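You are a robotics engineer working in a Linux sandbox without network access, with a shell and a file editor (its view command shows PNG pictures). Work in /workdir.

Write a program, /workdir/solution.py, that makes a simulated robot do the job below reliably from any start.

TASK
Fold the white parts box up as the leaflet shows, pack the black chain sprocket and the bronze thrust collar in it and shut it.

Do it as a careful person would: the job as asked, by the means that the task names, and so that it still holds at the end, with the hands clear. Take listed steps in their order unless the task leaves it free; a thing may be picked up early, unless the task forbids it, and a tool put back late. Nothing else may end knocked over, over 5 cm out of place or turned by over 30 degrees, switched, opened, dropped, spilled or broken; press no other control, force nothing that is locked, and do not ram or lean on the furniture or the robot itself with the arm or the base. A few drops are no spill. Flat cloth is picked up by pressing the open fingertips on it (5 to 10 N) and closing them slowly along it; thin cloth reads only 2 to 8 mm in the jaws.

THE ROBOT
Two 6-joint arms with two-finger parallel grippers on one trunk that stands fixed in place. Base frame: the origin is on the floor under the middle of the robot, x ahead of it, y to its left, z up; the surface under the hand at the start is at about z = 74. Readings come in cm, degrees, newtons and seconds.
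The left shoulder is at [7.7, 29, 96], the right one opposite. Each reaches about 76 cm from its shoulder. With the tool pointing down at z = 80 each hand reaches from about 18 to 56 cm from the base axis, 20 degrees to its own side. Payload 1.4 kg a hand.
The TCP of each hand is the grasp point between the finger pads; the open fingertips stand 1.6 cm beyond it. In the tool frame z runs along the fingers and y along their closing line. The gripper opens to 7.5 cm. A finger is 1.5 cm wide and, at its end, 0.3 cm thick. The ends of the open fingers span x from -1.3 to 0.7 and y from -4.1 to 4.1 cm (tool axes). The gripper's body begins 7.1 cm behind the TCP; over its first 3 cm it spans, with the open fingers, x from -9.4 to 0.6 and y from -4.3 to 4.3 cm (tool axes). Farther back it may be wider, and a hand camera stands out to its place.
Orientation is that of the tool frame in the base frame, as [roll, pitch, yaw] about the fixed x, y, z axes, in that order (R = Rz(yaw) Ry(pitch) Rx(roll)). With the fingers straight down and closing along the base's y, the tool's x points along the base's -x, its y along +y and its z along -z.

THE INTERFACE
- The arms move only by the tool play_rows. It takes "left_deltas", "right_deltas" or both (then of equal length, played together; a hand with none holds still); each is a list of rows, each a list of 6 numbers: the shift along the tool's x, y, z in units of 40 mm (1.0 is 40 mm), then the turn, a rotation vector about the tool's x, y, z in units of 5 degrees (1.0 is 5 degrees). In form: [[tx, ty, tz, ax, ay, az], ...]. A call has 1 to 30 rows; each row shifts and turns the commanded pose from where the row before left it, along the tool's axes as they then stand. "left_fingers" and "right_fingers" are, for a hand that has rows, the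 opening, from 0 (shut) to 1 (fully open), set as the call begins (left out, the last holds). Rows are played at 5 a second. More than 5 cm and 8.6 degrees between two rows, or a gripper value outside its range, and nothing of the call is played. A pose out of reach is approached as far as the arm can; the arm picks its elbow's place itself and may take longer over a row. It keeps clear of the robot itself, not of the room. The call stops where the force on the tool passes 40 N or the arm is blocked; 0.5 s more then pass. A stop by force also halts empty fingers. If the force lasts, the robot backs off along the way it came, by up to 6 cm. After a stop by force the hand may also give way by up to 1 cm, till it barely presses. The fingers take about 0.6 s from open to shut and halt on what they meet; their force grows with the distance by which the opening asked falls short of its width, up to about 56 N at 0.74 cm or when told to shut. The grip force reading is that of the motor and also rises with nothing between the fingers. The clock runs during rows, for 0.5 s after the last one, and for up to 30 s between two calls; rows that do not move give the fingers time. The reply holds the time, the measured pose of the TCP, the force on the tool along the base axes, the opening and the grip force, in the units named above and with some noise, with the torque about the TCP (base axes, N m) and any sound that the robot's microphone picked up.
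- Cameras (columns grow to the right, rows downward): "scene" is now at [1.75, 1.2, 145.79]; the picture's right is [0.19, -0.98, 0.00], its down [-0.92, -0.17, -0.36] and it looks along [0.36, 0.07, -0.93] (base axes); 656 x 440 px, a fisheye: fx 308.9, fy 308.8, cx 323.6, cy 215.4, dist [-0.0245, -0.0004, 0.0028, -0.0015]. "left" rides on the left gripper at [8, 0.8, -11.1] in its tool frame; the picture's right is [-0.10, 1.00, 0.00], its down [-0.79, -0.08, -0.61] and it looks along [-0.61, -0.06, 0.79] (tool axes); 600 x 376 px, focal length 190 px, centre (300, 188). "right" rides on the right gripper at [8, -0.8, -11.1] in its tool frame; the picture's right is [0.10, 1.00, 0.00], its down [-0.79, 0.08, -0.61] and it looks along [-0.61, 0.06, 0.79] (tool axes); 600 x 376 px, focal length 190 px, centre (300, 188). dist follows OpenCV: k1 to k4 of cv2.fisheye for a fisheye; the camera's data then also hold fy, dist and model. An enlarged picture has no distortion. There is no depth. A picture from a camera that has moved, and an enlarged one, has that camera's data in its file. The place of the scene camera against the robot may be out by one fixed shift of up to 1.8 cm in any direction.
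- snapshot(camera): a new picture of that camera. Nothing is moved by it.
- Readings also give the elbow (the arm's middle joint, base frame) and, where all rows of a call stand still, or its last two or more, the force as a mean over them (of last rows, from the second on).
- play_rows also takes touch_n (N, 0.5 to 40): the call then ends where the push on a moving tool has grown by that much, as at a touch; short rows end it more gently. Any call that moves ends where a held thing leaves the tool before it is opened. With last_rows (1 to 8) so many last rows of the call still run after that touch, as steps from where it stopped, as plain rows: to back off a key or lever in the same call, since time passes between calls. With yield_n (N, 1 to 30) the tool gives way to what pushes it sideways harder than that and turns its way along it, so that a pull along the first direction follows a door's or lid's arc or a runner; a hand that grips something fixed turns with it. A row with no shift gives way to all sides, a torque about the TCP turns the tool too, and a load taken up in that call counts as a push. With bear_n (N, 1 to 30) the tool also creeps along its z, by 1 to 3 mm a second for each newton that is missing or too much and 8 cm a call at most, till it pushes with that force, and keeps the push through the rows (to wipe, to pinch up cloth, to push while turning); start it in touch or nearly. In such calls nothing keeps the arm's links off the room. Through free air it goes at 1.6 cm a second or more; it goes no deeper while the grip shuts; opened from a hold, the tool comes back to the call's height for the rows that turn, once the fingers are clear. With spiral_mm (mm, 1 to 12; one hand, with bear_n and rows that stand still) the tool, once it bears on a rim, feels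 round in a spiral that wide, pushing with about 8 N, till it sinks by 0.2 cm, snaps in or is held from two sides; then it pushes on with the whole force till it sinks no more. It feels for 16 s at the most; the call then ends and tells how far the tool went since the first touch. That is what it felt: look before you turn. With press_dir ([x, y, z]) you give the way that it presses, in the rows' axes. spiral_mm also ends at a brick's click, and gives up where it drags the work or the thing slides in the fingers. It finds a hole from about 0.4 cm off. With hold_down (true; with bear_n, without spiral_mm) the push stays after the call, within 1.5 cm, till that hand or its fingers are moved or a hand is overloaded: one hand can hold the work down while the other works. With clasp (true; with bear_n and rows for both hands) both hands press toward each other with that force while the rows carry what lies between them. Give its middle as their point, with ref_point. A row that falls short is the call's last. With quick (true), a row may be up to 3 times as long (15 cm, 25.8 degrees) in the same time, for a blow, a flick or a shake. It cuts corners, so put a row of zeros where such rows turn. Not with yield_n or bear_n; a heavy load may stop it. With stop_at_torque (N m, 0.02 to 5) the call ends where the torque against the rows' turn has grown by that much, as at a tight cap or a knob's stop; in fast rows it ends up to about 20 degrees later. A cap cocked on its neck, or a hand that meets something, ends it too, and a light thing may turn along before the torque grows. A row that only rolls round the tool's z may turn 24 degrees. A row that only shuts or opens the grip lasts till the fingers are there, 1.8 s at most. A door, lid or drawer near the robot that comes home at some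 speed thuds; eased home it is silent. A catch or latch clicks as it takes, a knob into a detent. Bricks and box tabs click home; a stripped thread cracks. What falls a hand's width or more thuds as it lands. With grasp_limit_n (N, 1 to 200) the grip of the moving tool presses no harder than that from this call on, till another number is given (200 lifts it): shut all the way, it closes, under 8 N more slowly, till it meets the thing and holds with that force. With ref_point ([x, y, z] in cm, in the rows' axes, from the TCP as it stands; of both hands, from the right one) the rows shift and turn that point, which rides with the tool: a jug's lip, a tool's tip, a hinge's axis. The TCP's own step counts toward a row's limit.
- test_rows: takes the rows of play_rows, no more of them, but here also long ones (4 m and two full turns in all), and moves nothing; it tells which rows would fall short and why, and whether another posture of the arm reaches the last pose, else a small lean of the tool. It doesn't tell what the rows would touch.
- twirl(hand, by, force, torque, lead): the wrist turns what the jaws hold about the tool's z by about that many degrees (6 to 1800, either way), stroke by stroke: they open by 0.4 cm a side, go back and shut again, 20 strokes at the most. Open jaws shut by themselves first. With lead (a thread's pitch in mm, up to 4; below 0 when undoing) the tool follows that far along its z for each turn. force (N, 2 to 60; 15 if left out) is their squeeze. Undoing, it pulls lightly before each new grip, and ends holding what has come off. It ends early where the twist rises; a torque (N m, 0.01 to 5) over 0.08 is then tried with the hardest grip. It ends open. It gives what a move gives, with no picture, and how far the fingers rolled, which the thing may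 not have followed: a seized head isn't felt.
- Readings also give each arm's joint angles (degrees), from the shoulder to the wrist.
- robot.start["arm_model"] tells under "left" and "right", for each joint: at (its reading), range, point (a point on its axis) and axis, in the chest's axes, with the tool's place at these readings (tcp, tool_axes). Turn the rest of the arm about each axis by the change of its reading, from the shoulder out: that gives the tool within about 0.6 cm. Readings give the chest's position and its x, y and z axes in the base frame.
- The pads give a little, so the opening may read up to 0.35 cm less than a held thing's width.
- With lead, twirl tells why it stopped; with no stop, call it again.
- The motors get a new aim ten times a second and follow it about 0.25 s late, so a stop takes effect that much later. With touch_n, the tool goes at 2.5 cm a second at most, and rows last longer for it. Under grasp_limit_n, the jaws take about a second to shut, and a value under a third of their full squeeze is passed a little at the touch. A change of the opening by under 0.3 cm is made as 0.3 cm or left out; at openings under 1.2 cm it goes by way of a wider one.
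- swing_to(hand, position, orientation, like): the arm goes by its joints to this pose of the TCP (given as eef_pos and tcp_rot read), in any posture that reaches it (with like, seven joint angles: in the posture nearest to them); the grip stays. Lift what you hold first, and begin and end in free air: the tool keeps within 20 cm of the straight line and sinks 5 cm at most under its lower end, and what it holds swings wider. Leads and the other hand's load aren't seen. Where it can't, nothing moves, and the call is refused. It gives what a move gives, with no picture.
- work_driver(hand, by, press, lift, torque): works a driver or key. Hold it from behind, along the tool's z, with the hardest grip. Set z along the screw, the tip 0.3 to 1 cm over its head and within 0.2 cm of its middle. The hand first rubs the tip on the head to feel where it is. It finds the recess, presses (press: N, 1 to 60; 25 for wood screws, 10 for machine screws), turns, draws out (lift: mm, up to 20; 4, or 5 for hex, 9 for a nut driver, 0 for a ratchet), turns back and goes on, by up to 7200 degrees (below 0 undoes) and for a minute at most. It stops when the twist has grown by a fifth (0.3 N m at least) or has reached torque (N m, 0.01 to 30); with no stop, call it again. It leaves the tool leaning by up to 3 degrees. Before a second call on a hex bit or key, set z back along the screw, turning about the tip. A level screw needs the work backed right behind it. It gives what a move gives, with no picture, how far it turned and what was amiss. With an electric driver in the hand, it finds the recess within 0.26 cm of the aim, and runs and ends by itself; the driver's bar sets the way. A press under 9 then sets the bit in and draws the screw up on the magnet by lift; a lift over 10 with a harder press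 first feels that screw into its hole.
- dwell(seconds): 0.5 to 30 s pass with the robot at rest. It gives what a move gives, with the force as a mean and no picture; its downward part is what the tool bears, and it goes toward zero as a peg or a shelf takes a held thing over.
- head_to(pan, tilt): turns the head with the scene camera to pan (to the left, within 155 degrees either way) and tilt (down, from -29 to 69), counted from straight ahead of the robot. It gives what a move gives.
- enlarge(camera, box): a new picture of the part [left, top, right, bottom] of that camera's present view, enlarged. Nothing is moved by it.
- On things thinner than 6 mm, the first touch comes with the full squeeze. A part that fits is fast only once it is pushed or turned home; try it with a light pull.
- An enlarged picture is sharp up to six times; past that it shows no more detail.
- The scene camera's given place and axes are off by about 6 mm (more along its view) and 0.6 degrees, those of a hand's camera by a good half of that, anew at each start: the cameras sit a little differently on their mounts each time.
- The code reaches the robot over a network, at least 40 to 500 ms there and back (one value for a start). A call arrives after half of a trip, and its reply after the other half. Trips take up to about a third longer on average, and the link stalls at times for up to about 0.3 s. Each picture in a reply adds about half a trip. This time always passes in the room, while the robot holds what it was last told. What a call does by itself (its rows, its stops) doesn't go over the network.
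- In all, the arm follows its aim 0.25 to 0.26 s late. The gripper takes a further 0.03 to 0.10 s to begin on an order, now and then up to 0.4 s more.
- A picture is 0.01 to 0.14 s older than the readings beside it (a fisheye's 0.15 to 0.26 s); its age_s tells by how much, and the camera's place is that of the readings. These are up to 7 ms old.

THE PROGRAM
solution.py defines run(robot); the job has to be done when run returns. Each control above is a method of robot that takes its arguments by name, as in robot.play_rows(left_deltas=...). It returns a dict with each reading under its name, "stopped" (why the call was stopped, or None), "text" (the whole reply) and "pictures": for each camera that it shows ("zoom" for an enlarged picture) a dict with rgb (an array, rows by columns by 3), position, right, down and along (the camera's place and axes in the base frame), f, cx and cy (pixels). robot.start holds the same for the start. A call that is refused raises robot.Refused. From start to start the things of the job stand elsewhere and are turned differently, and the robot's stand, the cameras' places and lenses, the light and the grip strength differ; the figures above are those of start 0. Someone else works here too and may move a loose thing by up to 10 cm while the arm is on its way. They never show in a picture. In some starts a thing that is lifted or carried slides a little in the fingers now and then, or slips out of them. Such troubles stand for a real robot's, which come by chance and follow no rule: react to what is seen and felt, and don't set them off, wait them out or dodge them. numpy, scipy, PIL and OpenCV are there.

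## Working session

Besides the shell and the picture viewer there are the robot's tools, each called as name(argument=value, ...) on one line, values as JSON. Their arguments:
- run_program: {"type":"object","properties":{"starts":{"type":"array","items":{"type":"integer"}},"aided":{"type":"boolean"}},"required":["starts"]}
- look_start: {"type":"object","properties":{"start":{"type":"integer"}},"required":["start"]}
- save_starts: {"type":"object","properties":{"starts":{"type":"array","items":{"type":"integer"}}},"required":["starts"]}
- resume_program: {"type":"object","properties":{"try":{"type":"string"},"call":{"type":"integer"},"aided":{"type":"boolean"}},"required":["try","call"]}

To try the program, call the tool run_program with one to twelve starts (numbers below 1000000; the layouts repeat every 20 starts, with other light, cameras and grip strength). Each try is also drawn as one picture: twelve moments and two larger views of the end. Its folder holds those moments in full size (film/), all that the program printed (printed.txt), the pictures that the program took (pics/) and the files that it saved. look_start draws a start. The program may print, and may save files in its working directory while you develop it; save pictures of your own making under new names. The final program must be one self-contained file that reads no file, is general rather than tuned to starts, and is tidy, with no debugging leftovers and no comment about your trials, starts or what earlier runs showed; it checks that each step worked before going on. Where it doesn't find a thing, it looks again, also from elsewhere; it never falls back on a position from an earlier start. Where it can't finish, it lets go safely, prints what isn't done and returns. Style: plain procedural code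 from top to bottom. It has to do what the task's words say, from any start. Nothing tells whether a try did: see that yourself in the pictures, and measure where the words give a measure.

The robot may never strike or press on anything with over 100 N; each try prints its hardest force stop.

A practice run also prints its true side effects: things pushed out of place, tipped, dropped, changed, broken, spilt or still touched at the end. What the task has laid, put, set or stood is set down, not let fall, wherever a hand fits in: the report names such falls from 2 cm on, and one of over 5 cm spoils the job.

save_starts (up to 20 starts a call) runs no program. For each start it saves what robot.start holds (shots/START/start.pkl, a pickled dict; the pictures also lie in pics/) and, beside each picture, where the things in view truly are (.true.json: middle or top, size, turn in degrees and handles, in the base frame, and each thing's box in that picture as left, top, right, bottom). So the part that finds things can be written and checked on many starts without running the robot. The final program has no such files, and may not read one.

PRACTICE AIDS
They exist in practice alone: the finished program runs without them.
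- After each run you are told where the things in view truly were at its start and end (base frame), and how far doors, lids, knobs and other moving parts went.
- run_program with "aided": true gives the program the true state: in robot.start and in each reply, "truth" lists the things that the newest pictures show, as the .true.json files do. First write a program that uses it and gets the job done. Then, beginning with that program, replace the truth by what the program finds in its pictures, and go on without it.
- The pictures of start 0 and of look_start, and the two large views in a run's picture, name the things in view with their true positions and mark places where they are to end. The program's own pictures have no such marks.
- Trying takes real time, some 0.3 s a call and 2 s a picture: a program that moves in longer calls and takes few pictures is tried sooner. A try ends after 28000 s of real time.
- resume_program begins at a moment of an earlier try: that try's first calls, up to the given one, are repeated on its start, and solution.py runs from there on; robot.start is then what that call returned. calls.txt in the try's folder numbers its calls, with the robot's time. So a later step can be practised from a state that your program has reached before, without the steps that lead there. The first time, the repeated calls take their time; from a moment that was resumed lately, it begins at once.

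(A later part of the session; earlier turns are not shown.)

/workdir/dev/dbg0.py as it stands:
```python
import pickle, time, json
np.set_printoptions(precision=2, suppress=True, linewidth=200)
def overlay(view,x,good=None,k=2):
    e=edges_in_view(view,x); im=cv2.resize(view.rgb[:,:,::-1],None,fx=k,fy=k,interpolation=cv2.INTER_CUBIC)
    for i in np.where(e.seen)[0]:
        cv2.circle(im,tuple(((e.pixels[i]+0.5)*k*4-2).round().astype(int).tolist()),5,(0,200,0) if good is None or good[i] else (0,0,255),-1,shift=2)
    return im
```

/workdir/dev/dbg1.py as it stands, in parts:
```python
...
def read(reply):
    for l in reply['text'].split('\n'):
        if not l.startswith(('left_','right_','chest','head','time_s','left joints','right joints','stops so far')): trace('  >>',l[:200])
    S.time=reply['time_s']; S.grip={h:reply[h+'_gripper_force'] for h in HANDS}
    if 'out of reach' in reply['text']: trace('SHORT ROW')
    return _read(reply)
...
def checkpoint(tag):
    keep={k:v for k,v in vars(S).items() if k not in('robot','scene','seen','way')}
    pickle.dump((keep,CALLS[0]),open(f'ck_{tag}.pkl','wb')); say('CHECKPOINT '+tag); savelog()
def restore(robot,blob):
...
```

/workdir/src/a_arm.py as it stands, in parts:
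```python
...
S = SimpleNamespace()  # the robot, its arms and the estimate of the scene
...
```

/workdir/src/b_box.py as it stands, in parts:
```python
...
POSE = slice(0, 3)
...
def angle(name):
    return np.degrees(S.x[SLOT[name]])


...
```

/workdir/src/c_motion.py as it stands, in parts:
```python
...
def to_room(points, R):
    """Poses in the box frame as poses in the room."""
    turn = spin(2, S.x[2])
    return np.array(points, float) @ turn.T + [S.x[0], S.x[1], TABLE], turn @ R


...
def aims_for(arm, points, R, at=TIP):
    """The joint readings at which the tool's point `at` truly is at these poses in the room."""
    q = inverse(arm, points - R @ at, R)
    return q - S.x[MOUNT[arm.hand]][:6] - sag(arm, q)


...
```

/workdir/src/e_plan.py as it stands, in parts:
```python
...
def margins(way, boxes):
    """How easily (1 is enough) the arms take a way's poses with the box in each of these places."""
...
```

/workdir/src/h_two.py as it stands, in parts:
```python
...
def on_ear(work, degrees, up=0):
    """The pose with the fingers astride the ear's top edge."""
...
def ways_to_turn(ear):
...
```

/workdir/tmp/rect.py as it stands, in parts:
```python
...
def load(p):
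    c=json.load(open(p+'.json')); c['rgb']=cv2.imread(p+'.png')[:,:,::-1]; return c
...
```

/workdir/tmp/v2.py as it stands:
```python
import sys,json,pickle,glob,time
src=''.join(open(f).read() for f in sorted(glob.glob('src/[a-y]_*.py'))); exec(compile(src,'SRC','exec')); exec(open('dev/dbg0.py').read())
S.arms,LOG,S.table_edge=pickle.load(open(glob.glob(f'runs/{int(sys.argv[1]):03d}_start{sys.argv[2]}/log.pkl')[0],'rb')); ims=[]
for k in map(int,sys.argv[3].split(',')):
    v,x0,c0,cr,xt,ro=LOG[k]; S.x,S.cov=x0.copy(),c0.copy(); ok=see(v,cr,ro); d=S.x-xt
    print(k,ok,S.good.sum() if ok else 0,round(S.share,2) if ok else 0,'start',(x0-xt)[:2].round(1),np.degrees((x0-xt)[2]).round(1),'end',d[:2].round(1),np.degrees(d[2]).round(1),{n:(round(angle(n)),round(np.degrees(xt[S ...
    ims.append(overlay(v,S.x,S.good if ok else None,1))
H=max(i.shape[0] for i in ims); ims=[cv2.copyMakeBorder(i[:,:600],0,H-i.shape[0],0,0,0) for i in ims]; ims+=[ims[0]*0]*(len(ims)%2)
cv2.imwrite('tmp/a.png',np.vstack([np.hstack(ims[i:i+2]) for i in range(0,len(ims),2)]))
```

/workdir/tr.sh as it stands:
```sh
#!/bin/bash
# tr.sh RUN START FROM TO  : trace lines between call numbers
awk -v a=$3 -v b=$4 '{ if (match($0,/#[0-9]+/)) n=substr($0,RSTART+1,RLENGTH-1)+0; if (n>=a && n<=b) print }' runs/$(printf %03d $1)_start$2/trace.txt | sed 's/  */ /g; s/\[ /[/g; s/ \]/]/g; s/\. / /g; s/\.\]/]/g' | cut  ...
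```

run_program(starts=[0,3,18], aided=true)

```text
start 0: the program ran to its end; ended at 462 s after 255 calls; force stops 0; side effects: order box lid is still touched; picture: runs/038_start0/film.png
truly, at the start (base frame, cm): white parts box middle [39.0, 14.9, 74.1], turned 6.0 degrees; black chain sprocket middle [40.5, -20.7, 74.8], turned -58.0 degrees; white parts box inside top [39.0, 15.1, 74.3], turned 6.0 degrees; bronze thrust collar middle [61.5, -8.5, 74.8], turned -108.0 degrees; white parts box left side middle [28.7, 13.7, 74.1], turned to -0.0 degrees (shut 90.0, open 0.0); white parts box inner wall middle [40.9, -1.6, 74.1], turned to -0.0 degrees (shut 90.0, open 0.0); white parts box left front ear middle [29.8, 3.5, 74.1], turned to -0.0 degrees (shut 90.0, open 0.0); white parts box wall top middle [40.5, 1.5, 74.1], turned to -0.0 degrees (shut 90.0, open 0.0); white parts box left back ear middle [27.6, 23.9, 74.1], turned to 0.0 degrees (shut 90.0, open 0.0); white parts box front wall middle [40.2, 4.5, 74.1], turned to -0.0 degrees (shut 90.0, open 0.0); white parts box back wall middle [37.9, 25.3, 74.1], turned to -0.0 degrees (shut 90.0, open 0.0); white parts box right side middle [49.4, 16.0, 74.1], turned to -0.0 degrees (shut 90.0, open 0.0); white parts box right front ear middle [50.5, 5.8, 74.1], turned to -0.0 degrees (shut 90.0, open 0.0); white parts box left lid wing middle [27.5, 34.4, 74.1], turned to 0.0 degrees (shut 90.0, open 0.0); white parts box right back ear middle [48.2, 26.2, 74.1], turned to 0.0 degrees (shut 90.0, open 0.0); white parts box lid middle [36.8, 35.1, 74.1], turned to 0.0 degrees (shut 90.0, open 0.0)
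truly, at the end (base frame, cm): white parts box middle [34.5, 6.6, 74.2], turned 3.0 degrees; black chain sprocket middle [49.2, -33.6, 74.8], turned -78.0 degrees; white parts box inside top [34.5, 6.7, 74.3], turned 3.0 degrees; bronze thrust collar middle [39.4, -33.1, 74.8], turned -136.0 degrees; white parts box lid middle [33.4, 26.8, 74.1], turned to 0.5 degrees (shut 90.0, open 0.0); white parts box left lid wing middle [24.1, 26.7, 74.2], turned to 0.1 degrees (shut 90.0, open 0.0); white parts box right front ear middle [43.1, -3.3, 76.9], turned to -0.5 degrees (shut 90.0, open 0.0); white parts box lid flap middle [32.9, 36.3, 74.1], turned to 0.0 degrees (shut 90.0, open 0.0); white parts box back wall middle [34.0, 17.0, 74.2], turned to -0.7 degrees (shut 90.0, open 0.0); white parts box left back ear middle [26.0, 16.4, 76.9], turned to -0.1 degrees (shut 90.0, open 0.0); white parts box right lid wing middle [42.7, 27.7, 74.2], turned to 0.6 degrees (shut 90.0, open 0.0); white parts box front wall middle [35.1, -3.9, 74.2], turned to 0.8 degrees (shut 90.0, open 0.0); white parts box wall top middle [35.2, -6.9, 74.2], turned to 0.3 degrees (shut 90.0, open 0.0); white parts box inner wall middle [35.4, -9.8, 75.1], turned to 18.1 degrees (shut 90.0, open 0.0); white parts box right side middle [42.5, 7.0, 76.9], turned to 82.2 degrees (shut 90.0, open 0.0); white parts box left front ear middle [29.8, -1.3, 77.2], turned to 84.0 degrees (shut 90.0, open 0.0)
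truly, parts that move: white parts box left side turns from 90 (shut) to 0 (open) degrees: -0 at the start, -0 to 140.2 on the way, 82.9 at the end; white parts box inner wall turns from 90 (shut) to 0 (open) degrees: -0 at the start, -0 to 44.9 on the way, 18.1 at the end; white parts box left front ear turns from 90 (shut) to 0 (open) degrees: -0 at the start, -7.9 to 144 on the way, 84 at the end; white parts box wall top turns from 90 (shut) to 0 (open) degrees: -0 at the start, -0 to 4 on the way, 0.3 at the end; white parts box left back ear turns from 90 (shut) to 0 (open) degrees: 0 at the start, -8.1 to 0 on the way, -0.1 at the end; white parts box front wall turns from 90 (shut) to 0 (open) degrees: -0 at the start, -0.1 to 1 on the way, 0.8 at the end; white parts box back wall turns from 90 (shut) to 0 (open) degrees: -0 at the start, -3.8 to 0.8 on the way, -0.7 at the end; white parts box right side turns from 90 (shut) to 0 (open) degrees: -0 at the start, -0 to 136.3 on the way, 82.2 at the end
the left hand stopped short: stopped in row 9 (left hand): the arm was blocked; the commanded pose is now the measured one; trying again
the left hand stopped short: stopped in row 30 (left hand): the arm was blocked (hand on something outside); the commanded pose is now the measured one; trying again
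a pose is out of the right arm's reach; trying again
a pose is out of the right arm's reach; trying again
a pose is out of the right arm's reach; trying again
FAILED a pose is out of the right arm's reach
462 #255 end inner=18 e--=84 s+=82 B[34.5, 6.6, 74.2],3,0
real 1269

start 3: the program ran to its end; ended at 530 s after 322 calls; force stops 2, the hardest at 40 N; side effects: order box is still touched; picture: runs/038_start3/film.png
truly, at the start (base frame, cm): white parts box middle [38.8, 12.5, 74.1], turned 9.0 degrees; black chain sprocket middle [24.8, -1.0, 74.8], turned -110.0 degrees; white parts box inside top [38.7, 12.7, 74.3], turned 9.0 degrees; bronze thrust collar middle [42.0, -20.7, 74.8], turned -63.0 degrees; white parts box back wall middle [37.1, 22.8, 74.1], turned to -0.0 degrees (shut 90.0, open 0.0); white parts box left back ear middle [26.8, 20.9, 74.1], turned to 0.0 degrees (shut 90.0, open 0.0); white parts box lid middle [35.4, 32.6, 74.1], turned to 0.0 degrees (shut 90.0, open 0.0); white parts box left side middle [28.5, 10.8, 74.1], turned to -0.0 degrees (shut 90.0, open 0.0); white parts box left lid wing middle [26.2, 31.4, 74.1], turned to 0.0 degrees (shut 90.0, open 0.0); white parts box right back ear middle [47.3, 24.3, 74.1], turned to 0.0 degrees (shut 90.0, open 0.0); white parts box right lid wing middle [44.6, 34.4, 74.1], turned to 0.0 degrees (shut 90.0, open 0.0); white parts box right side middle [49.0, 14.2, 74.1], turned to -0.0 degrees (shut 90.0, open 0.0); white parts box lid flap middle [33.9, 41.9, 74.1], turned to 0.0 degrees (shut 90.0, open 0.0); white parts box front wall middle [40.5, 2.2, 74.1], turned to -0.0 degrees (shut 90.0, open 0.0); white parts box left front ear middle [30.2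, 0.7, 74.1], turned to -0.0 degrees (shut 90.0, open 0.0); white parts box wall top middle [41.0, -0.8, 74.1], turned to -0.0 degrees (shut 90.0, open 0.0)
truly, at the end (base frame, cm): white parts box middle [37.0, -8.6, 74.1], turned -11.0 degrees; black chain sprocket middle [28.4, -33.1, 74.8], turned -174.0 degrees; white parts box inside top [37.0, -8.4, 74.3], turned -11.0 degrees; bronze thrust collar middle [49.4, -33.7, 74.8], turned -83.0 degrees; white parts box right side middle [45.1, -10.2, 76.8], turned to 76.8 degrees (shut 90.0, open 0.0); white parts box front wall middle [35.0, -18.8, 74.2], turned to 0.0 degrees (shut 90.0, open 0.0); white parts box left side middle [26.8, -6.6, 74.2], turned to 0.3 degrees (shut 90.0, open 0.0); white parts box back wall middle [39.0, 1.6, 74.2], turned to 0.0 degrees (shut 90.0, open 0.0); white parts box right front ear middle [43.2, -20.3, 76.8], turned to -1.2 degrees (shut 90.0, open 0.0); white parts box right back ear middle [47.1, -0.1, 76.8], turned to -1.2 degrees (shut 90.0, open 0.0); white parts box wall top middle [34.4, -21.9, 74.2], turned to -0.2 degrees (shut 90.0, open 0.0); white parts box left front ear middle [24.8, -16.7, 74.2], turned to 0.0 degrees (shut 90.0, open 0.0); white parts box left back ear middle [28.7, 3.5, 74.2], turned to 0.5 degrees (shut 90.0, open 0.0); white parts box inner wall middle [33.8, -24.6, 75.3], turned to 24.7 degrees (shut 90.0, open 0.0); white parts box lid middle [40.9, 11.4, 74.2], turned to -0.0 degrees (shut 90.0, open 0.0); white parts box right lid wing middle [50.1, 9.9, 74.2], turned to 0.3 degrees (shut 90.0, open 0.0)
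truly, parts that move: white parts box back wall turns from 90 (shut) to 0 (open) degrees: -0 at the start, -0 to 0.9 on the way, 0 at the end; white parts box left back ear turns from 90 (shut) to 0 (open) degrees: 0 at the start, 0 to 0.9 on the way, 0.5 at the end; white parts box lid turns from 90 (shut) to 0 (open) degrees: 0 at the start, 0 to 0 on the way, -0 at the end; white parts box left side turns from 90 (shut) to 0 (open) degrees: -0 at the start, -0 to 0.3 on the way, 0.3 at the end; white parts box left lid wing turns from 90 (shut) to 0 (open) degrees: 0 at the start, 0 to 0.1 on the way, 0.1 at the end; white parts box right back ear turns from 90 (shut) to 0 (open) degrees: 0 at the start, -7.9 to 0 on the way, -1.2 at the end; white parts box right lid wing turns from 90 (shut) to 0 (open) degrees: 0 at the start, 0 to 0.3 on the way, 0.3 at the end; white parts box right side turns from 90 (shut) to 0 (open) degrees: -0 at the start, -0 to 140.1 on the way, 76.8 at the end
the left hand stopped short: stopped in row 15 (left hand): the held thing left the tool; the commanded pose is now the measured one; trying again
the left hand stopped short: stopped in row 3 (left hand): the force on the tool passed its limit at 40 N (the readings are from after the stop); the commanded pose is now the measured one; trying again
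the box can't be brought within reach; trying again
the box can't be brought within reach; trying again
FAILED the right hand stopped short: stopped in row 3 (right hand): the force on the tool passed its limit at 40 N (the readings are from after the stop); the commanded pose is now the measured one
530 #322 end inner=25 s+=77 B[37.0, -8.6, 74.1],-11,0
real 1418

start 18: the program ran to its end; ended at 757 s after 433 calls; force stops 2, the hardest at 40 N; side effects: none; picture: runs/038_start18/film.png
truly, at the start (base frame, cm): white parts box middle [28.8, 29.9, 74.1], turned -160.0 degrees; black chain sprocket middle [38.2, -8.7, 74.8], turned 78.0 degrees; white parts box inside top [28.9, 29.7, 74.3], turned -160.0 degrees; bronze thrust collar middle [50.9, -7.2, 74.8], turned -3.0 degrees; white parts box back wall middle [32.3, 20.1, 74.1], turned to -0.0 degrees (shut 90.0, open 0.0); white parts box right side middle [19.0, 26.4, 74.1], turned to -0.0 degrees (shut 90.0, open 0.0); white parts box left side middle [38.7, 33.4, 74.1], turned to -0.0 degrees (shut 90.0, open 0.0); white parts box right back ear middle [22.5, 16.7, 74.1], turned to 0.0 degrees (shut 90.0, open 0.0); white parts box left back ear middle [42.1, 23.7, 74.1], turned to 0.0 degrees (shut 90.0, open 0.0); white parts box front wall middle [25.3, 39.7, 74.1], turned to -0.0 degrees (shut 90.0, open 0.0); white parts box wall top middle [24.3, 42.6, 74.1], turned to -0.0 degrees (shut 90.0, open 0.0); white parts box left front ear middle [35.2, 43.0, 74.1], turned to -0.0 degrees (shut 90.0, open 0.0); white parts box lid middle [35.7, 10.7, 74.1], turned to 0.0 degrees (shut 90.0, open 0.0); white parts box inner wall middle [23.3, 45.5, 74.1], turned to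 -0.0 degrees (shut 90.0, open 0.0); white parts box right lid wing middle [27.0, 7.3, 74.1], turned to 0.0 degrees (shut 90.0, open 0.0); white parts box left lid wing middle [44.5, 13.6, 74.1], turned to 0.0 degrees (shut 90.0, open 0.0)
truly, at the end (base frame, cm): white parts box middle [34.3, 9.4, 74.2], turned -163.0 degrees; black chain sprocket middle [49.7, -29.4, 74.8], turned 45.0 degrees; white parts box inside top [34.4, 9.2, 74.3], turned -163.0 degrees; bronze thrust collar middle [39.7, -28.9, 74.8], turned -44.0 degrees; white parts box right side middle [26.4, 7.0, 76.8], turned to 76.7 degrees (shut 90.0, open 0.0); white parts box left side middle [42.0, 11.7, 76.9], turned to 81.5 degrees (shut 90.0, open 0.0); white parts box right front ear middle [26.9, 15.1, 77.5], turned to 83.3 degrees (shut 90.0, open 0.0); white parts box left front ear middle [37.1, 18.2, 77.3], turned to 82.0 degrees (shut 90.0, open 0.0); white parts box back wall middle [37.3, -0.6, 74.2], turned to 0.0 degrees (shut 90.0, open 0.0); white parts box right back ear middle [29.3, -2.8, 76.8], turned to -0.6 degrees (shut 90.0, open 0.0); white parts box left back ear middle [45.0, 1.8, 76.9], turned to -0.1 degrees (shut 90.0, open 0.0); white parts box front wall middle [31.3, 19.4, 74.2], turned to 0.1 degrees (shut 90.0, open 0.0); white parts box wall top middle [30.4, 22.3, 74.2], turned to 1.6 degrees (shut 90.0, open 0.0); white parts box inner wall middle [29.6, 25.1, 74.9], turned to 13.0 degrees (shut 90.0, open 0.0); white parts box lid middle [40.1, -10.1, 74.2], turned to -0.0 degrees (shut 90.0, open 0.0); white parts box right lid wing middle [31.3, -13.1, 74.2], turned to 0.2 degrees (shut 90.0, open 0.0)
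truly, parts that move: white parts box back wall turns from 90 (shut) to 0 (open) degrees: -0 at the start, -3.1 to 0.4 on the way, 0 at the end; white parts box right side turns from 90 (shut) to 0 (open) degrees: -0 at the start, -0 to 138.4 on the way, 76.7 at the end; white parts box left side turns from 90 (shut) to 0 (open) degrees: -0 at the start, -0 to 140 on the way, 81.5 at the end; white parts box right back ear turns from 90 (shut) to 0 (open) degrees: 0 at the start, -5.4 to 0 on the way, -0.6 at the end; white parts box left back ear turns from 90 (shut) to 0 (open) degrees: 0 at the start, -7.8 to 0.8 on the way, -0.1 at the end; white parts box front wall turns from 90 (shut) to 0 (open) degrees: -0 at the start, -0.1 to 0.8 on the way, 0.1 at the end; white parts box wall top turns from 90 (shut) to 0 (open) degrees: -0 at the start, -0 to 11 on the way, 1.6 at the end; white parts box left front ear turns from 90 (shut) to 0 (open) degrees: -0 at the start, -7.6 to 141 on the way, 82 at the end
the right hand stopped short: stopped in row 11 (right hand): the held thing left the tool; the commanded pose is now the measured one; trying again
the left hand stopped short: stopped in row 3 (left hand): the force on the tool passed its limit at 40 N (the readings are from after the stop); the commanded pose is now the measured one; trying again
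the left hand stopped short: stopped in row 3 (left hand): the force on the tool passed its limit at 40 N (the readings are from after the stop); the commanded pose is now the measured one; trying again
the box can't be brought within reach; trying again
FAILED the box can't be brought within reach
757 #433 end top=2 inner=13 s-=82 e--=82 s+=77 e+-=83 B[34.3, 9.4, 74.2],-163,0
real 2085
```

```bash
cd /workdir; for n in 0 3 18; do echo "#### $n"; grep "^== \|RESET\|STOP" runs/038_start$n/trace.txt | sed 's/  */ /g; s/inner=[0-9]* //; s/top=[0-9]* //; s/, 74.[0-9]\]//; s/CHECKPOINT/CK/' | awk '/RESET/{print "R"; next} {print}' | cut -c1-112 | sed 's/^== //' | tr '\n' '|' | cut -c1-3300; echo; done
```

```text
#### 0
82 #48 CK 0 B[39.0, 14.9,6,0|98 #58 drag [38. 24. 0.1] B[38.1, 22.2,7,0|117 #67 prise inner l B[38.0, 22.5,7,0|120 #70 CK 1 B[38.0, 22.5,7,0|#77 prise:10 l [9.5 0.1 2.3] d [0. 0. 0.] F [1. 1. 0.] op 4.79 g 0 STOP s+=20 B[37.8, 22.5,7,0|142 #82 let_go s+=20 B[37.5, 22.5,7,0|168 #94 bend s+ l s+=68 B[37.9, 22.7,6,0|188 #104 press_over s+ l 145.8 s+=79 B[37.2, 22.8,5,0|R|#111 press_over:10 l [5.8 0.2 1.7] d [0. 0. 0.] F [1. 0. 2.] op 2.02 g 1 STOP s+=131 B[37.1, 22.9,5,0|210 #116 let_go s+=84 B[32.5, 22.7,4,0|R|219 #122 CK 2 s+=84 B[32.5, 22.7,4,0|R|232 #131 drag [38. 30. 0.1] s+=83 B[37.0, 29.2,6,0|247 #140 prise s- l s-=21 s+=83 B[37.0, 29.2,6,0|267 #148 bend s- l s-=67 s+=82 B[37.5, 28.9,6,0|288 #158 press_over s- l 145.8 s-=79 s+=82 B[37.5, 28.9,6,0|309 #168 press_over s- l 158.5 s-=81 s+=82 B[37.7, 28.9,6,0|330 #178 press_over s- l 168.1 s-=83 s+=82 B[37.8, 28.8,6,0|331 #180 CK 3 s-=83 s+=82 B[37.8, 28.8,6,0|348 #189 drag [35. 3. 0.1] s-=82 s+=82 B[34.6, 6.3,3,0|R|394 #208 fold_ear 85 s-=83 e--=84 s+=82 B[34.6, 6.3,3,0|394 #208 CK 4 s-=83 e--=84 s+=82 B[34.6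, 6.3,3,0|#213 fold_ear:12 r [ 6.3 -10.6 9.9] d [-0. -0.1 0.4] F [-7. -3. -0.] op 7.49 g 0 STOP s+=82 B[34.6, 6.3,3,0|411 #218 let_go s-=83 e--=84 s+=82 B[34.5, 6.4,3,0|#227 fold_ear:12 r [ 6.2 -10.6 9.9] d [-0.5 0.1 0.5] F [-7. -5. -2.] op 7.49 g 0 STOP e--=84 s+=82 B[34.5, 6.4,3|430 #232 let_go s-=83 e--=84 s+=82 B[34.5, 6.5,3,0|#241 fold_ear:12 r [ 6.2 -10.5 9.9] d [-0.5 0. 0.3] F [-7. -5. -0.] op 7.49 g 0 STOP e--=84 s+=82 B[34.5, 6.5,3,|449 #246 let_go s-=83 e--=84 s+=82 B[34.5, 6.6,3,0|#255 fold_ear:12 r [ 6.2 -10.5 9.9] d [-0.5 -0.1 0.3] F [-6. -5. -0.] op 7.49 g 0 STOP e--=84 s+=82 B[34.5, 6.6,|462 #255 end e--=84 s+=82 B[34.5, 6.6,3,0|

#### 3
82 #48 CK 0 B[38.8, 12.5,9,0|97 #58 drag [38. 15. 0.2] B[38.8, 14.1,10,0|115 #67 prise inner l B[38.7, 14.5,10,0|132 #77 prise inner l B[38.5, 16.1,10,0|135 #80 CK 1 B[38.5, 16.1,10,0|154 #89 prise s+ l s+=3 B[38.4, 16.1,9,0|172 #99 prise s+ l s+=9 B[38.3, 16.1,9,0|189 #109 prise s+ l s+=22 B[37.0, 16.0,7,0|211 #118 bend s+ l s+=68 B[37.2, 16.2,7,0|231 #128 press_over s+ l 145.8 s+=78 B[36.4, 16.3,6,0|R|252 #138 press_over s+ l 159.2 s+=81 B[35.6, 16.2,5,0|R|274 #148 press_over s+ l 168.3 s+=83 B[35.0, 16.2,4,0|#155 press_over:10 l [ 5.4 -0.5 1.7] d [0. 0. 0.] F [ 1. -0. 1.] op 0.89 g 1 STOP s+=129 B[34.6, 16.1,4,0|293 #160 let_go s+=83 B[30.2, 16.4,-3,0|302 #166 CK 2 s+=83 B[30.2, 16.4,-3,0|#170 drag:6 l [-0.3 0.3 0.6] d [0. 0. 0.] F [-2. 0. 3.] op 7.48 g 0 STOP s+=83 B[30.2, 16.4,-3,0|318 #175 let_go s+=83 B[30.2, 16.4,-3,0|R|339 #188 drag [36.5 -9. -0.4] s+=77 B[34.5, -3.0,2,0|R|R|360 #198 drag [36.5 -9. -0.4] s+=77 B[36.5, -7.2,-3,0|R|373 #207 drag [36.5 -9. -0.5] s+=77 B[36.9, -7.8,-6,0|R|385 #216 drag [36.5 -9. -0.4] s+=77 B[36.9, -7.9,-7,0|R|397 #225 drag [36.5 -9. -0.4] s+=77 B[36.9, -7.9,-7,0|R|409 #234 drag [36.5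 -9. -0.4] s+=77 B[37.0, -8.0,-8,0|412 #236 let_go s+=77 B[37.0, -8.0,-8,0|R|432 #249 drag [36.5 -9. -0.4] s+=77 B[37.0, -8.4,-9,0|R|444 #258 drag [36.5 -9. -0.4] s+=77 B[37.0, -8.4,-10,0|R|456 #267 drag [36.5 -9. -0.4] s+=77 B[37.1, -8.4,-10,0|R|468 #276 drag [36.5 -9. -0.4] s+=77 B[37.1, -8.4,-10,0|R|480 #285 drag [36.5 -9. -0.4] s+=77 B[37.1, -8.5,-10,0|R|492 #294 drag [36.5 -9. -0.4] s+=77 B[37.1, -8.5,-11,0|495 #296 let_go s+=77 B[37.1, -8.5,-11,0|R|512 #309 drag [36.5 -9. -0.5] s+=77 B[37.0, -8.6,-11,0|R|525 #318 drag [36.5 -9. -0.5] s+=77 B[37.0, -8.6,-11,0|#322 drag:6 r [ 0. -0.1 0.6] d [0. 0. 0.] F [0. 0. 1.] op 7.51 g 0 STOP s+=77 B[37.0, -8.6,-11,0|530 #322 end s+=77 B[37.0, -8.6,-11,0|

#### 18
#44 put_aside:14 r [ 7.3 57.6 2.5] d [0. 0. 0.] F [1. 1. 0.] op 0.00 g 19 STOP B[28.8, 29.9,-160,0|85 #49 let_go B[28.8, 29.9,-160,0|108 #65 CK 0 B[28.8, 29.9,-160,0|R|126 #75 drag [38. 21. -2.8] B[35.6, 23.2,-160,0|144 #84 prise inner l B[35.6, 23.0,-160,0|146 #86 CK 1 B[35.6, 23.0,-160,0|165 #95 prise s+ l s+=17 B[35.8, 23.1,-161,0|185 #103 bend s+ l s+=19 B[39.4, 23.8,-160,0|R|206 #111 bend s+ l s+=19 B[43.0, 24.9,-159,0|R|220 #122 drag [38. 18. -2.8] s+=19 B[39.4, 19.5,-159,0|240 #130 bend s+ l s+=67 B[39.7, 19.3,-158,0|262 #140 press_over s+ l 145.8 s+=79 B[39.7, 19.3,-158,0|283 #150 press_over s+ l 160.4 s+=80 B[40.3, 19.5,-159,0|R|304 #160 press_over s+ l 169.7 s+=82 B[41.0, 19.7,-160,0|322 #171 drag [38. 12. -2.6] s+=82 B[38.4, 14.2,-157,0|328 #173 CK 2 s+=82 B[38.4, 14.2,-157,0|345 #182 prise s- l s-=19 s+=82 B[38.4, 14.2,-157,0|361 #192 prise s- l s-=30 s+=81 B[37.6, 13.6,-156,0|379 #201 bend s- l s-=68 s+=81 B[37.8, 13.7,-156,0|400 #211 press_over s- l 145.8 s-=79 s+=81 B[37.5, 13.6,-156,0|420 #221 press_over s- l 167.3 s-=83 s+=81 B[36.9, 13.2,-155,0|422 #223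 CK 3 s-=83 s+=81 B[36.9, 13.2,-155,0|464 #240 fold_ear 85 s-=82 e--=82 s+=81 B[36.9, 13.2,-155,0|464 #240 CK 4 s-=82 e--=82 s+=81 B[36.9, 13.2,-155,0|509 #257 fold_ear 85 s-=82 e--=82 s+=82 e+-=84 B[36.9, 13.3,-155,0|509 #257 CK 5 s-=82 e--=82 s+=82 e+-=84 B[36.9, 13.3,-155,0|R|526 #266 drag [33.5 9. -3.1] s-=82 e--=82 s+=77 e+-=83 B[34.7, 10.0,-160,0|R|539 #275 drag [35. 9. -3.2] s-=82 e--=82 s+=77 e+-=83 B[34.8, 9.9,-161,0|#279 drag:6 l [0.2 0. 0.5] d [0. 0. 0.] F [0. 1. 1.] op 7.49 g 0 STOP s-=82 e--=82 s+=77 e+-=83 B[34.8, 9.9,-161|551 #284 let_go s-=82 e--=82 s+=77 e+-=83 B[34.8, 9.9,-161,0|R|569 #297 drag [35. 9. -3.2] s-=82 e--=82 s+=77 e+-=83 B[34.8, 9.8,-162,0|R|582 #306 drag [33.5 9. -3.1] s-=82 e--=82 s+=77 e+-=83 B[34.4, 9.6,-162,0|#310 drag:6 l [0.2 0.1 0.5] d [0. 0. 0.] F [1. 0. 1.] op 7.49 g 0 STOP s-=82 e--=82 s+=77 e+-=83 B[34.5, 9.6,-16|594 #315 let_go s-=82 e--=82 s+=77 e+-=83 B[34.5, 9.6,-162,0|R|612 #328 drag [33.5 9. -3.1] s-=82 e--=82 s+=77 e+-=83 B[34.4, 9.6,-162,0|R|625 #337 drag [33.5 9. -3.1] s-=82 e--=82 s+=77 e+-=83 B[34.4, 9.5,-162,0|R|637 #346 drag [33.5 9. -3.1] s-=82 e--=82 s+=77 e+-=83 B[34.4, 9.5,-162,0|R|649 #355 drag [33.5 9. -3.1] s-=82 e--=82 s+=77 e+-=83 B[34.4, 9.5,-162,0|R|661 #364 drag [33.5 9. -3.1] s-=82 e--=82 s+=77 e+-=83 B[34.4, 9.5,-162,0|R|674 #373 drag [33.5 9. -3.1] s-=82 e--=82 s+=77 e+-=83 B[34.4, 9.5,-163,0|676 #375 let_go s-=82 e--=82 s+=77 e+-=83 B[34.4, 9.5,-163,0|R|694 #388 drag [33.5 9. -3.1] s-=82 e--=82 s+=77 e+-=83 B[34.4, 9.5,-163,0|R|707 #397 drag [33.5 9. -3.1] s-=82 e--=82 s+=77 e+-=83 B[34.4, 9.4,-163,0|R|719 #406 drag [33.5 9. -3.1] s-=82 e--=82 s+=77 e+-=83 B[34.4, 9.4,-163,0|R|732 #415 drag [33.5 9. -3.1] s-=82 e--=82 s+=77 e+-=83 B[34.3, 9.4,-163,0|R|744 #424 drag [33.5 9. -3.1] s-=82 e--=82 s+=77 e+-=83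 B[34.3, 9.4,-163,0|R|757 #433 drag [33.5 9. -3.1] s-=82 e--=82 s+=77 e+-=83 B[34.3, 9.4,-163,0|757 #433 end s-=82 e--=82 s+=77 e+-=83 B[34.3, 9.4,-163,0|
```

```bash
cd /workdir; f() { sed 's/inner=[0-9]* //; s/top=[0-9]* //; s/, 74.[0-9]\]//'; }; ./tr.sh 38 0 96 115 135 | f | grep -v "rise:5\|travel\|pin:2\|==" ; echo; ./tr.sh 38 0 190 208 130 | f | sed 's/s-=.. //; s/s+=.. //'| grep -v "rise:5\|travel\|park\|=="; echo; ./tr.sh 38 3 208 216 130 | f; echo; ./tr.sh 38 18 97 103 130 | f; grep -h -B1 "RESET" runs/038_start*/trace.txt | grep look | cut -c1-95 | sed 's/  */ /g' | awk 'NR<=14'
```

```text
 look 16 #96 l ok=True 83/0.73 dpose [0.7 0.3] 0.6 {} 0.3s s+=68 B[37.9, 22.7,6,0
#98 pin:3 l [6.9 0 0.3] d [-0.3 0.3 0.1] F [2 1 21] op 7.49 g 0 s+=53 B[37.3, 22.8,5,0
#99 press_over:10 l [6 0 1.1] d [-0.3 0.4 0.2] F [4 0 16] op 5.58 g 0 s+=88 B[37.4, 22.8,6,0
#100 press_over:10 l [4.8 0 1.3] d [-0.7 0.5 -0] F [3 -0 11] op 3.56 g 0 s+=121 B[37.4, 22.8,6,0
#101 press_over:10 l [4.3 0 1] d [-0.5 0.6 -0.3] F [-3 3 23] op 2.63 g 3 s+=136 e+-=-2 e++=-2 B[37.4, 22.8,6,0
#102 press_over:10 l [4.8 0 1.3] d [-0.1 0.4 0.1] F [-2 -1 13] op 3.56 g 0 s+=118 B[37.4, 22.8,6,0
#103 press_over:10 l [6.7 0 0.9] d [-0.1 0.4 0.1] F [-2 0 19] op 6.95 g 0 s+=79 B[37.4, 22.8,6,0
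#104 press_over:11 l [6.8 0 6.3] d [-0.1 0.1 -0.3] F [-4 0 -0] op 6.98 g 0 s+=79 B[37.2, 22.8,5,0
 look 17 #106 l ok=False 0/0.00 dpose [1.4 0.2] 1.6 {'s+': 6.8} 0.3s s+=79 B[37.2, 22.8,5,0
VISION RESET
#108 pin:3 l [6.9 0 0.3] d [-0.3 0.2 0.1] F [-1 2 22] op 7.45 g 0 s+=79 B[37.2, 22.8,5,0
#109 press_over:10 l [6 0 1.1] d [-0.4 0.4 0.2] F [3 1 15] op 5.54 g 0 s+=101 B[37.2, 22.8,5,0
#110 press_over:10 l [4.8 0 1.3] d [-0.6 0.5 -0] F [3 1 12] op 3.64 g 3 s+=136 e+-=-4 e++=-4 B[37.2, 22.9,5,0
 >> stopped in row 30 (left hand): the arm was blocked (hand on something outside); the commanded pose is now the measured one
#111 press_over:10 l [5.8 0.2 1.7] d [0 0 0] F [1 0 2] op 2.02 g 1 STOP s+=131 B[37.1, 22.9,5,0
#112 let_go:6 l [5.8 0.2 1.7] d [0.1 -0 0.1] F [0 0 -1] op 3.02 g 0 s+=120 B[37.0, 22.9,5,0
#113 let_go:7 l [3.4 0.1 4.9] d [-0.5 0 -0.2] F [3 0 -3] op 2.99 g 0 s+=88 B[32.7, 22.7,4,0

 look 30 #192 r ok=False 0/0.00 dpose [0.6 0.2] 0.1 {'s-': 6.2} 0.1s B[34.6, 6.3,3,0
VISION RESET
#195 hold_blank:3 l [-2 20 1.3] d [-0 0.2 -0.1] F [-0 1 2] op 0.00 g 32 B[34.6, 6.3,3,0
#196 hold_blank:4 l [-2 20 0.3] d [-0.1 0.1 0.3] F [-1 3 18] op 0.00 g 32 B[34.6, 6.3,3,0
#197 fold_ear:12 r [-6.2 -10.5 4] d [-0.2 0 -0] F [0 1 3] op 7.49 g 0 B[34.6, 6.3,3,0
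#198 fold_ear:13 r [-6.2 -10.5 4] d [0.1 0 -0.1] F [-1 0 4] op 0.25 g 24 back=-4 lid=3 e--=33 B[34.6, 6.3,3,
#200 fold_ear:14 r [-5.9 -4.3 4.1] d [-0 0.2 0.3] F [-4 -4 0] op 0.25 g 24 e--=144 B[34.6, 6.3,3,1
#201 fold_ear:15 r [-4.4 -7.7 4.3] d [0.1 0.1 -0.1] F [3 3 0] op 0.25 g 24 e--=86 B[34.6, 6.3,3,0
#202 fold_ear:16 r [-4.4 -7.7 4.3] d [0.1 0.2 -0.1] F [3 4 -1] op 3.53 g 0 e--=84 B[34.6, 6.3,3,0
#203 fold_ear:17 r [-5.2 -7.7 10.2] d [-0.1 0.1 -0.1] F [1 -0 -2] op 3.53 g 0 e--=84 B[34.6, 6.3,3,0
#204 release_blank:1 l [-2 20 0.8] d [-0.1 0 0.1] F [-0 1 -2] op 0.00 g 32 e--=84 B[34.6, 6.3,3,0
#205 release_blank:2 l [-2 21.4 8] d [-0.1 -0.1 0.2] F [-0 -0 -3] op 0.00 g 32 e--=84 B[34.6, 6.3,3,0
 look 31 #208 r ok=True 82/0.98 dpose [0.6 -0] 0.3 {} 0.4s e--=84 B[34.6, 6.3,3,0

#208 travel:9 r [0 0 9] d [0 -0.1 -0.3] F [5 4 -1] op 7.51 g 0 s+=77 B[36.9, -7.8,-6,0
 look 32 #209 r ok=True 61/0.94 dpose [-0.2 0] 0.8 {} 0.1s s+=77 B[36.9, -7.8,-6,0
#210 drag:5 r [0 0 1.2] d [-0.1 -0.1 0.2] F [1 0 2] op 7.51 g 0 s+=77 B[36.9, -7.8,-6,0
#211 drag:6 r [0 0 0.3] d [-0.1 -0.1 0.3] F [0 1 15] op 7.48 g 0 s+=77 B[36.9, -7.8,-6,0
#212 drag:10 r [0 0 0.3] d [-0.2 0.2 0.4] F [1 6 9] op 7.51 g 0 s+=77 B[36.9, -7.9,-7,0
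#213 drag:11 r [0 0 0.3] d [-0.1 0.1 0.4] F [1 3 7] op 7.51 g 0 s+=77 B[36.9, -7.9,-7,0
#214 drag:13 r [0 0 0.6] d [-0.1 -0.3 0.1] F [-2 -5 2] op 7.51 g 0 s+=77 B[36.9, -7.9,-7,0
#215 drag:14 r [0 0 9] d [-0 -0 -0.2] F [-0 -1 -3] op 7.51 g 0 s+=77 B[36.9, -7.9,-7,0
 look 33 #216 r ok=False 0/0.00 dpose [-0.4 -0.6] -14.3 {} 0.1s s+=77 B[36.9, -7.9,-7,0
VISION RESET
== 385 #216 drag [36.5 -9 -0.4] s+=77 B[36.9, -7.9,-7,0

 look 15 #97 l ok=True 123/0.97 dpose [0 0.1] 0.5 {'s+': 4.9} 0.2s s+=17 B[35.8, 23.1,-161,0
#98 bend:4 l [11.4 0 1.3] d [0.2 -0.4 -0.3] F [1 0 2] op 4.47 g 0 s+=17 B[35.8, 23.1,-161,0
#99 bend:5 l [11.4 0 1.3] d [0 -0.3 -0.3] F [3 2 6] op 2.31 g 17 s+=16 B[35.8, 23.1,-161,0
#100 bend:6 l [4.8 -0 3.3] d [-1.3 0.3 -1.5] F [6 -2 1] op 0.00 g 0 s+=19 B[39.4, 23.8,-160,0
#101 bend:8 l [8.5 0 4.4] d [-0.1 0 -0] F [-3 2 -1] op 0.00 g 0 s+=19 B[39.4, 23.8,-160,0
#102 bend:9 l [8.5 0 4.4] d [-0.2 -0 0] F [-2 4 -1] op 4.00 g 0 s+=19 B[39.4, 23.8,-160,0
#103 bend:10 l [9 0 6.5] d [-0.1 -0 0.3] F [-0 -0 -3] op 4.00 g 0 s+=19 B[39.4, 23.8,-160,0
== 185 #103 bend s+ l s+=19 B[39.4, 23.8,-160,0
 look 17 #106 l ok=False 0/0.00 dpose [1.4 0.2] 1.6 {'s+': 6.8} 0.3s inner=18 s+=79 B[37.2, 22
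 look 19 #122 l ok=False 0/0.00 dpose [0.7 0.2] 0.2 {} 0.2s inner=18 s+=84 B[32.5, 22.7, 74.2]
 look 20 #124 l ok=False 0/0.00 dpose [0. 0.1] 0.3 {} 0.1s inner=18 s+=84 B[32.5, 22.7, 74.2]
 look 30 #192 r ok=False 0/0.00 dpose [0.6 0.2] 0.1 {'s-': 6.2} 0.1s inner=18 s-=82 s+=82 B[34
 look 11 #75 l ok=False 0/0.00 dpose [ 2. -2.1] -0.5 {} 0.1s B[35.6, 23.2, 74.2],-160,0
 look 16 #105 l ok=False 0/0.00 dpose [-3.6 -0.6] -0.5 {'s+': 49.1} 0.3s inner=13 s+=19 B[39.4
 look 17 #113 l ok=False 0/0.00 dpose [-3.5 -1. ] -0.7 {'s+': 49.1} 0.3s inner=13 s+=19 B[43.0
 look 23 #152 l ok=True 87/0.92 dpose [-0.1 0.1] 0.0 {'s+': 7.0} 0.4s top=2 inner=13 s+=80 B[
 look 39 #266 l ok=False 0/0.00 dpose [-0.8 -0.9] -19.2 {'s+': 5.1} 0.1s top=2 inner=13 s-=82 
 look 41 #275 l ok=False 0/0.00 dpose [ 0.1 -0.6] -23.3 {} 0.2s top=2 inner=13 s-=82 e--=82 s+
 look 45 #297 l ok=False 0/0.00 dpose [-0.1 -0.9] -23.4 {} 0.2s top=2 inner=13 s-=82 e--=82 s+
 look 47 #306 l ok=False 0/0.00 dpose [ 0.1 -1. ] -16.0 {} 0.1s top=2 inner=13 s-=82 e--=82 s+
 look 51 #328 l ok=False 0/0.00 dpose [ 0.1 -0.9] -16.4 {} 0.1s top=2 inner=13 s-=82 e--=82 s+
 look 53 #337 l ok=False 0/0.00 dpose [-0.2 -0.7] -16.3 {} 0.1s top=2 inner=13 s-=82 e--=82 s+
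```

```bash
cd /workdir
python3 tmp/v2.py 38 0 17,19,20,30; python3 - <<'EOF'
import pickle,glob
src=''.join(open(f).read() for f in sorted(glob.glob('/workdir/src/[a-y]_*.py'))); exec(compile(src,'SRC','exec'))
np.set_printoptions(precision=0,suppress=True,linewidth=150)
keep,_=pickle.load(open('/workdir/runs/038_start0/ck_4.pkl','rb')); vars(S).update(keep)
ways=ways_to_turn(('ear',1,-1)); m=[margins(w,S.x[None,POSE])[0] for w in ways]; w=ways[int(np.argmax(m))]; print(np.round(m,1).tolist(),w.arm.hand,w.facing,angle(('side',1)),angle(w.name))
for up in (6,3,0):
    print(up,np.degrees(aims_for(w.arm,*to_room(*on_ear(w,32,up)))))
print(np.degrees(w.arm.limits.T))
EOF
./tr.sh 38 0 209 213 110
```

```text
17 False 0 0 start [1.4 0.2] 1.6 end [1.4 0.2] 1.6 {('side', 1): (86, 79)}
19 False 0 0 start [0.7 0.2] 0.2 end [0.7 0.2] 0.2 {}
20 False 0 0 start [0.  0.1] 0.3 end [0.  0.1] 0.3 {}
30 False 0 0 start [0.6 0.2] 0.1 end [0.6 0.2] 0.1 {('side', -1): (89, 82)}
[-3.8, -3.8, -9.6, -9.6, -15.1, -1.7, -15.1, -7.1] right -1 82.76331835268816 -0.4976196059245533
6 [ 36.  71.  22.  95.  85. -29.]
3 [ 36.  67.  37.  84.  85. -29.]
0 [ 36.  67.  45.  76.  85. -29.]
[[-148.  -88.    2.  -88.    2. -118.]
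 [ 173.  118.  175.   88.  178.  118.]]
#209 travel:9 r [6.2 -10.5 9.9] d [-0 0 0.4] F [-7 -5 -1] op 7.49 g 0 inner=18 s-=83 e--=84 s+=82 B[34.6, 6.3,
 look 32 #210 r ok=True 98/1.00 dpose [0.5 0] 0.4 {} 0.1s inner=18 s-=83 e--=84 s+=82 B[34.6, 6.3, 74.2],3,0
#211 travel:9 l [-2 21.4 8] d [-0.3 0.1 -0.2] F [0 0 2] op 0.00 g 32 inner=18 e--=84 s+=82 B[34.6, 6.3, 74.2],
#212 hold_blank:3 l [-2 20 1.3] d [-0 0.2 -0.1] F [1 1 1] op 0.00 g 32 inner=18 s+=82 B[34.6, 6.3, 74.2],3,0
#213 hold_blank:4 l [-2 20 0.3] d [-0.1 0.2 0.3] F [-1 3 18] op 0.00 g 32 inner=18 s+=82 B[34.6, 6.3, 74.2],3,
#213 fold_ear:12 r [6.3 -10.6 9.9] d [-0 -0.1 0.4] F [-7 -3 -0] op 7.49 g 0 STOP inner=18 s+=82 B[34.6, 6.3, 7
```

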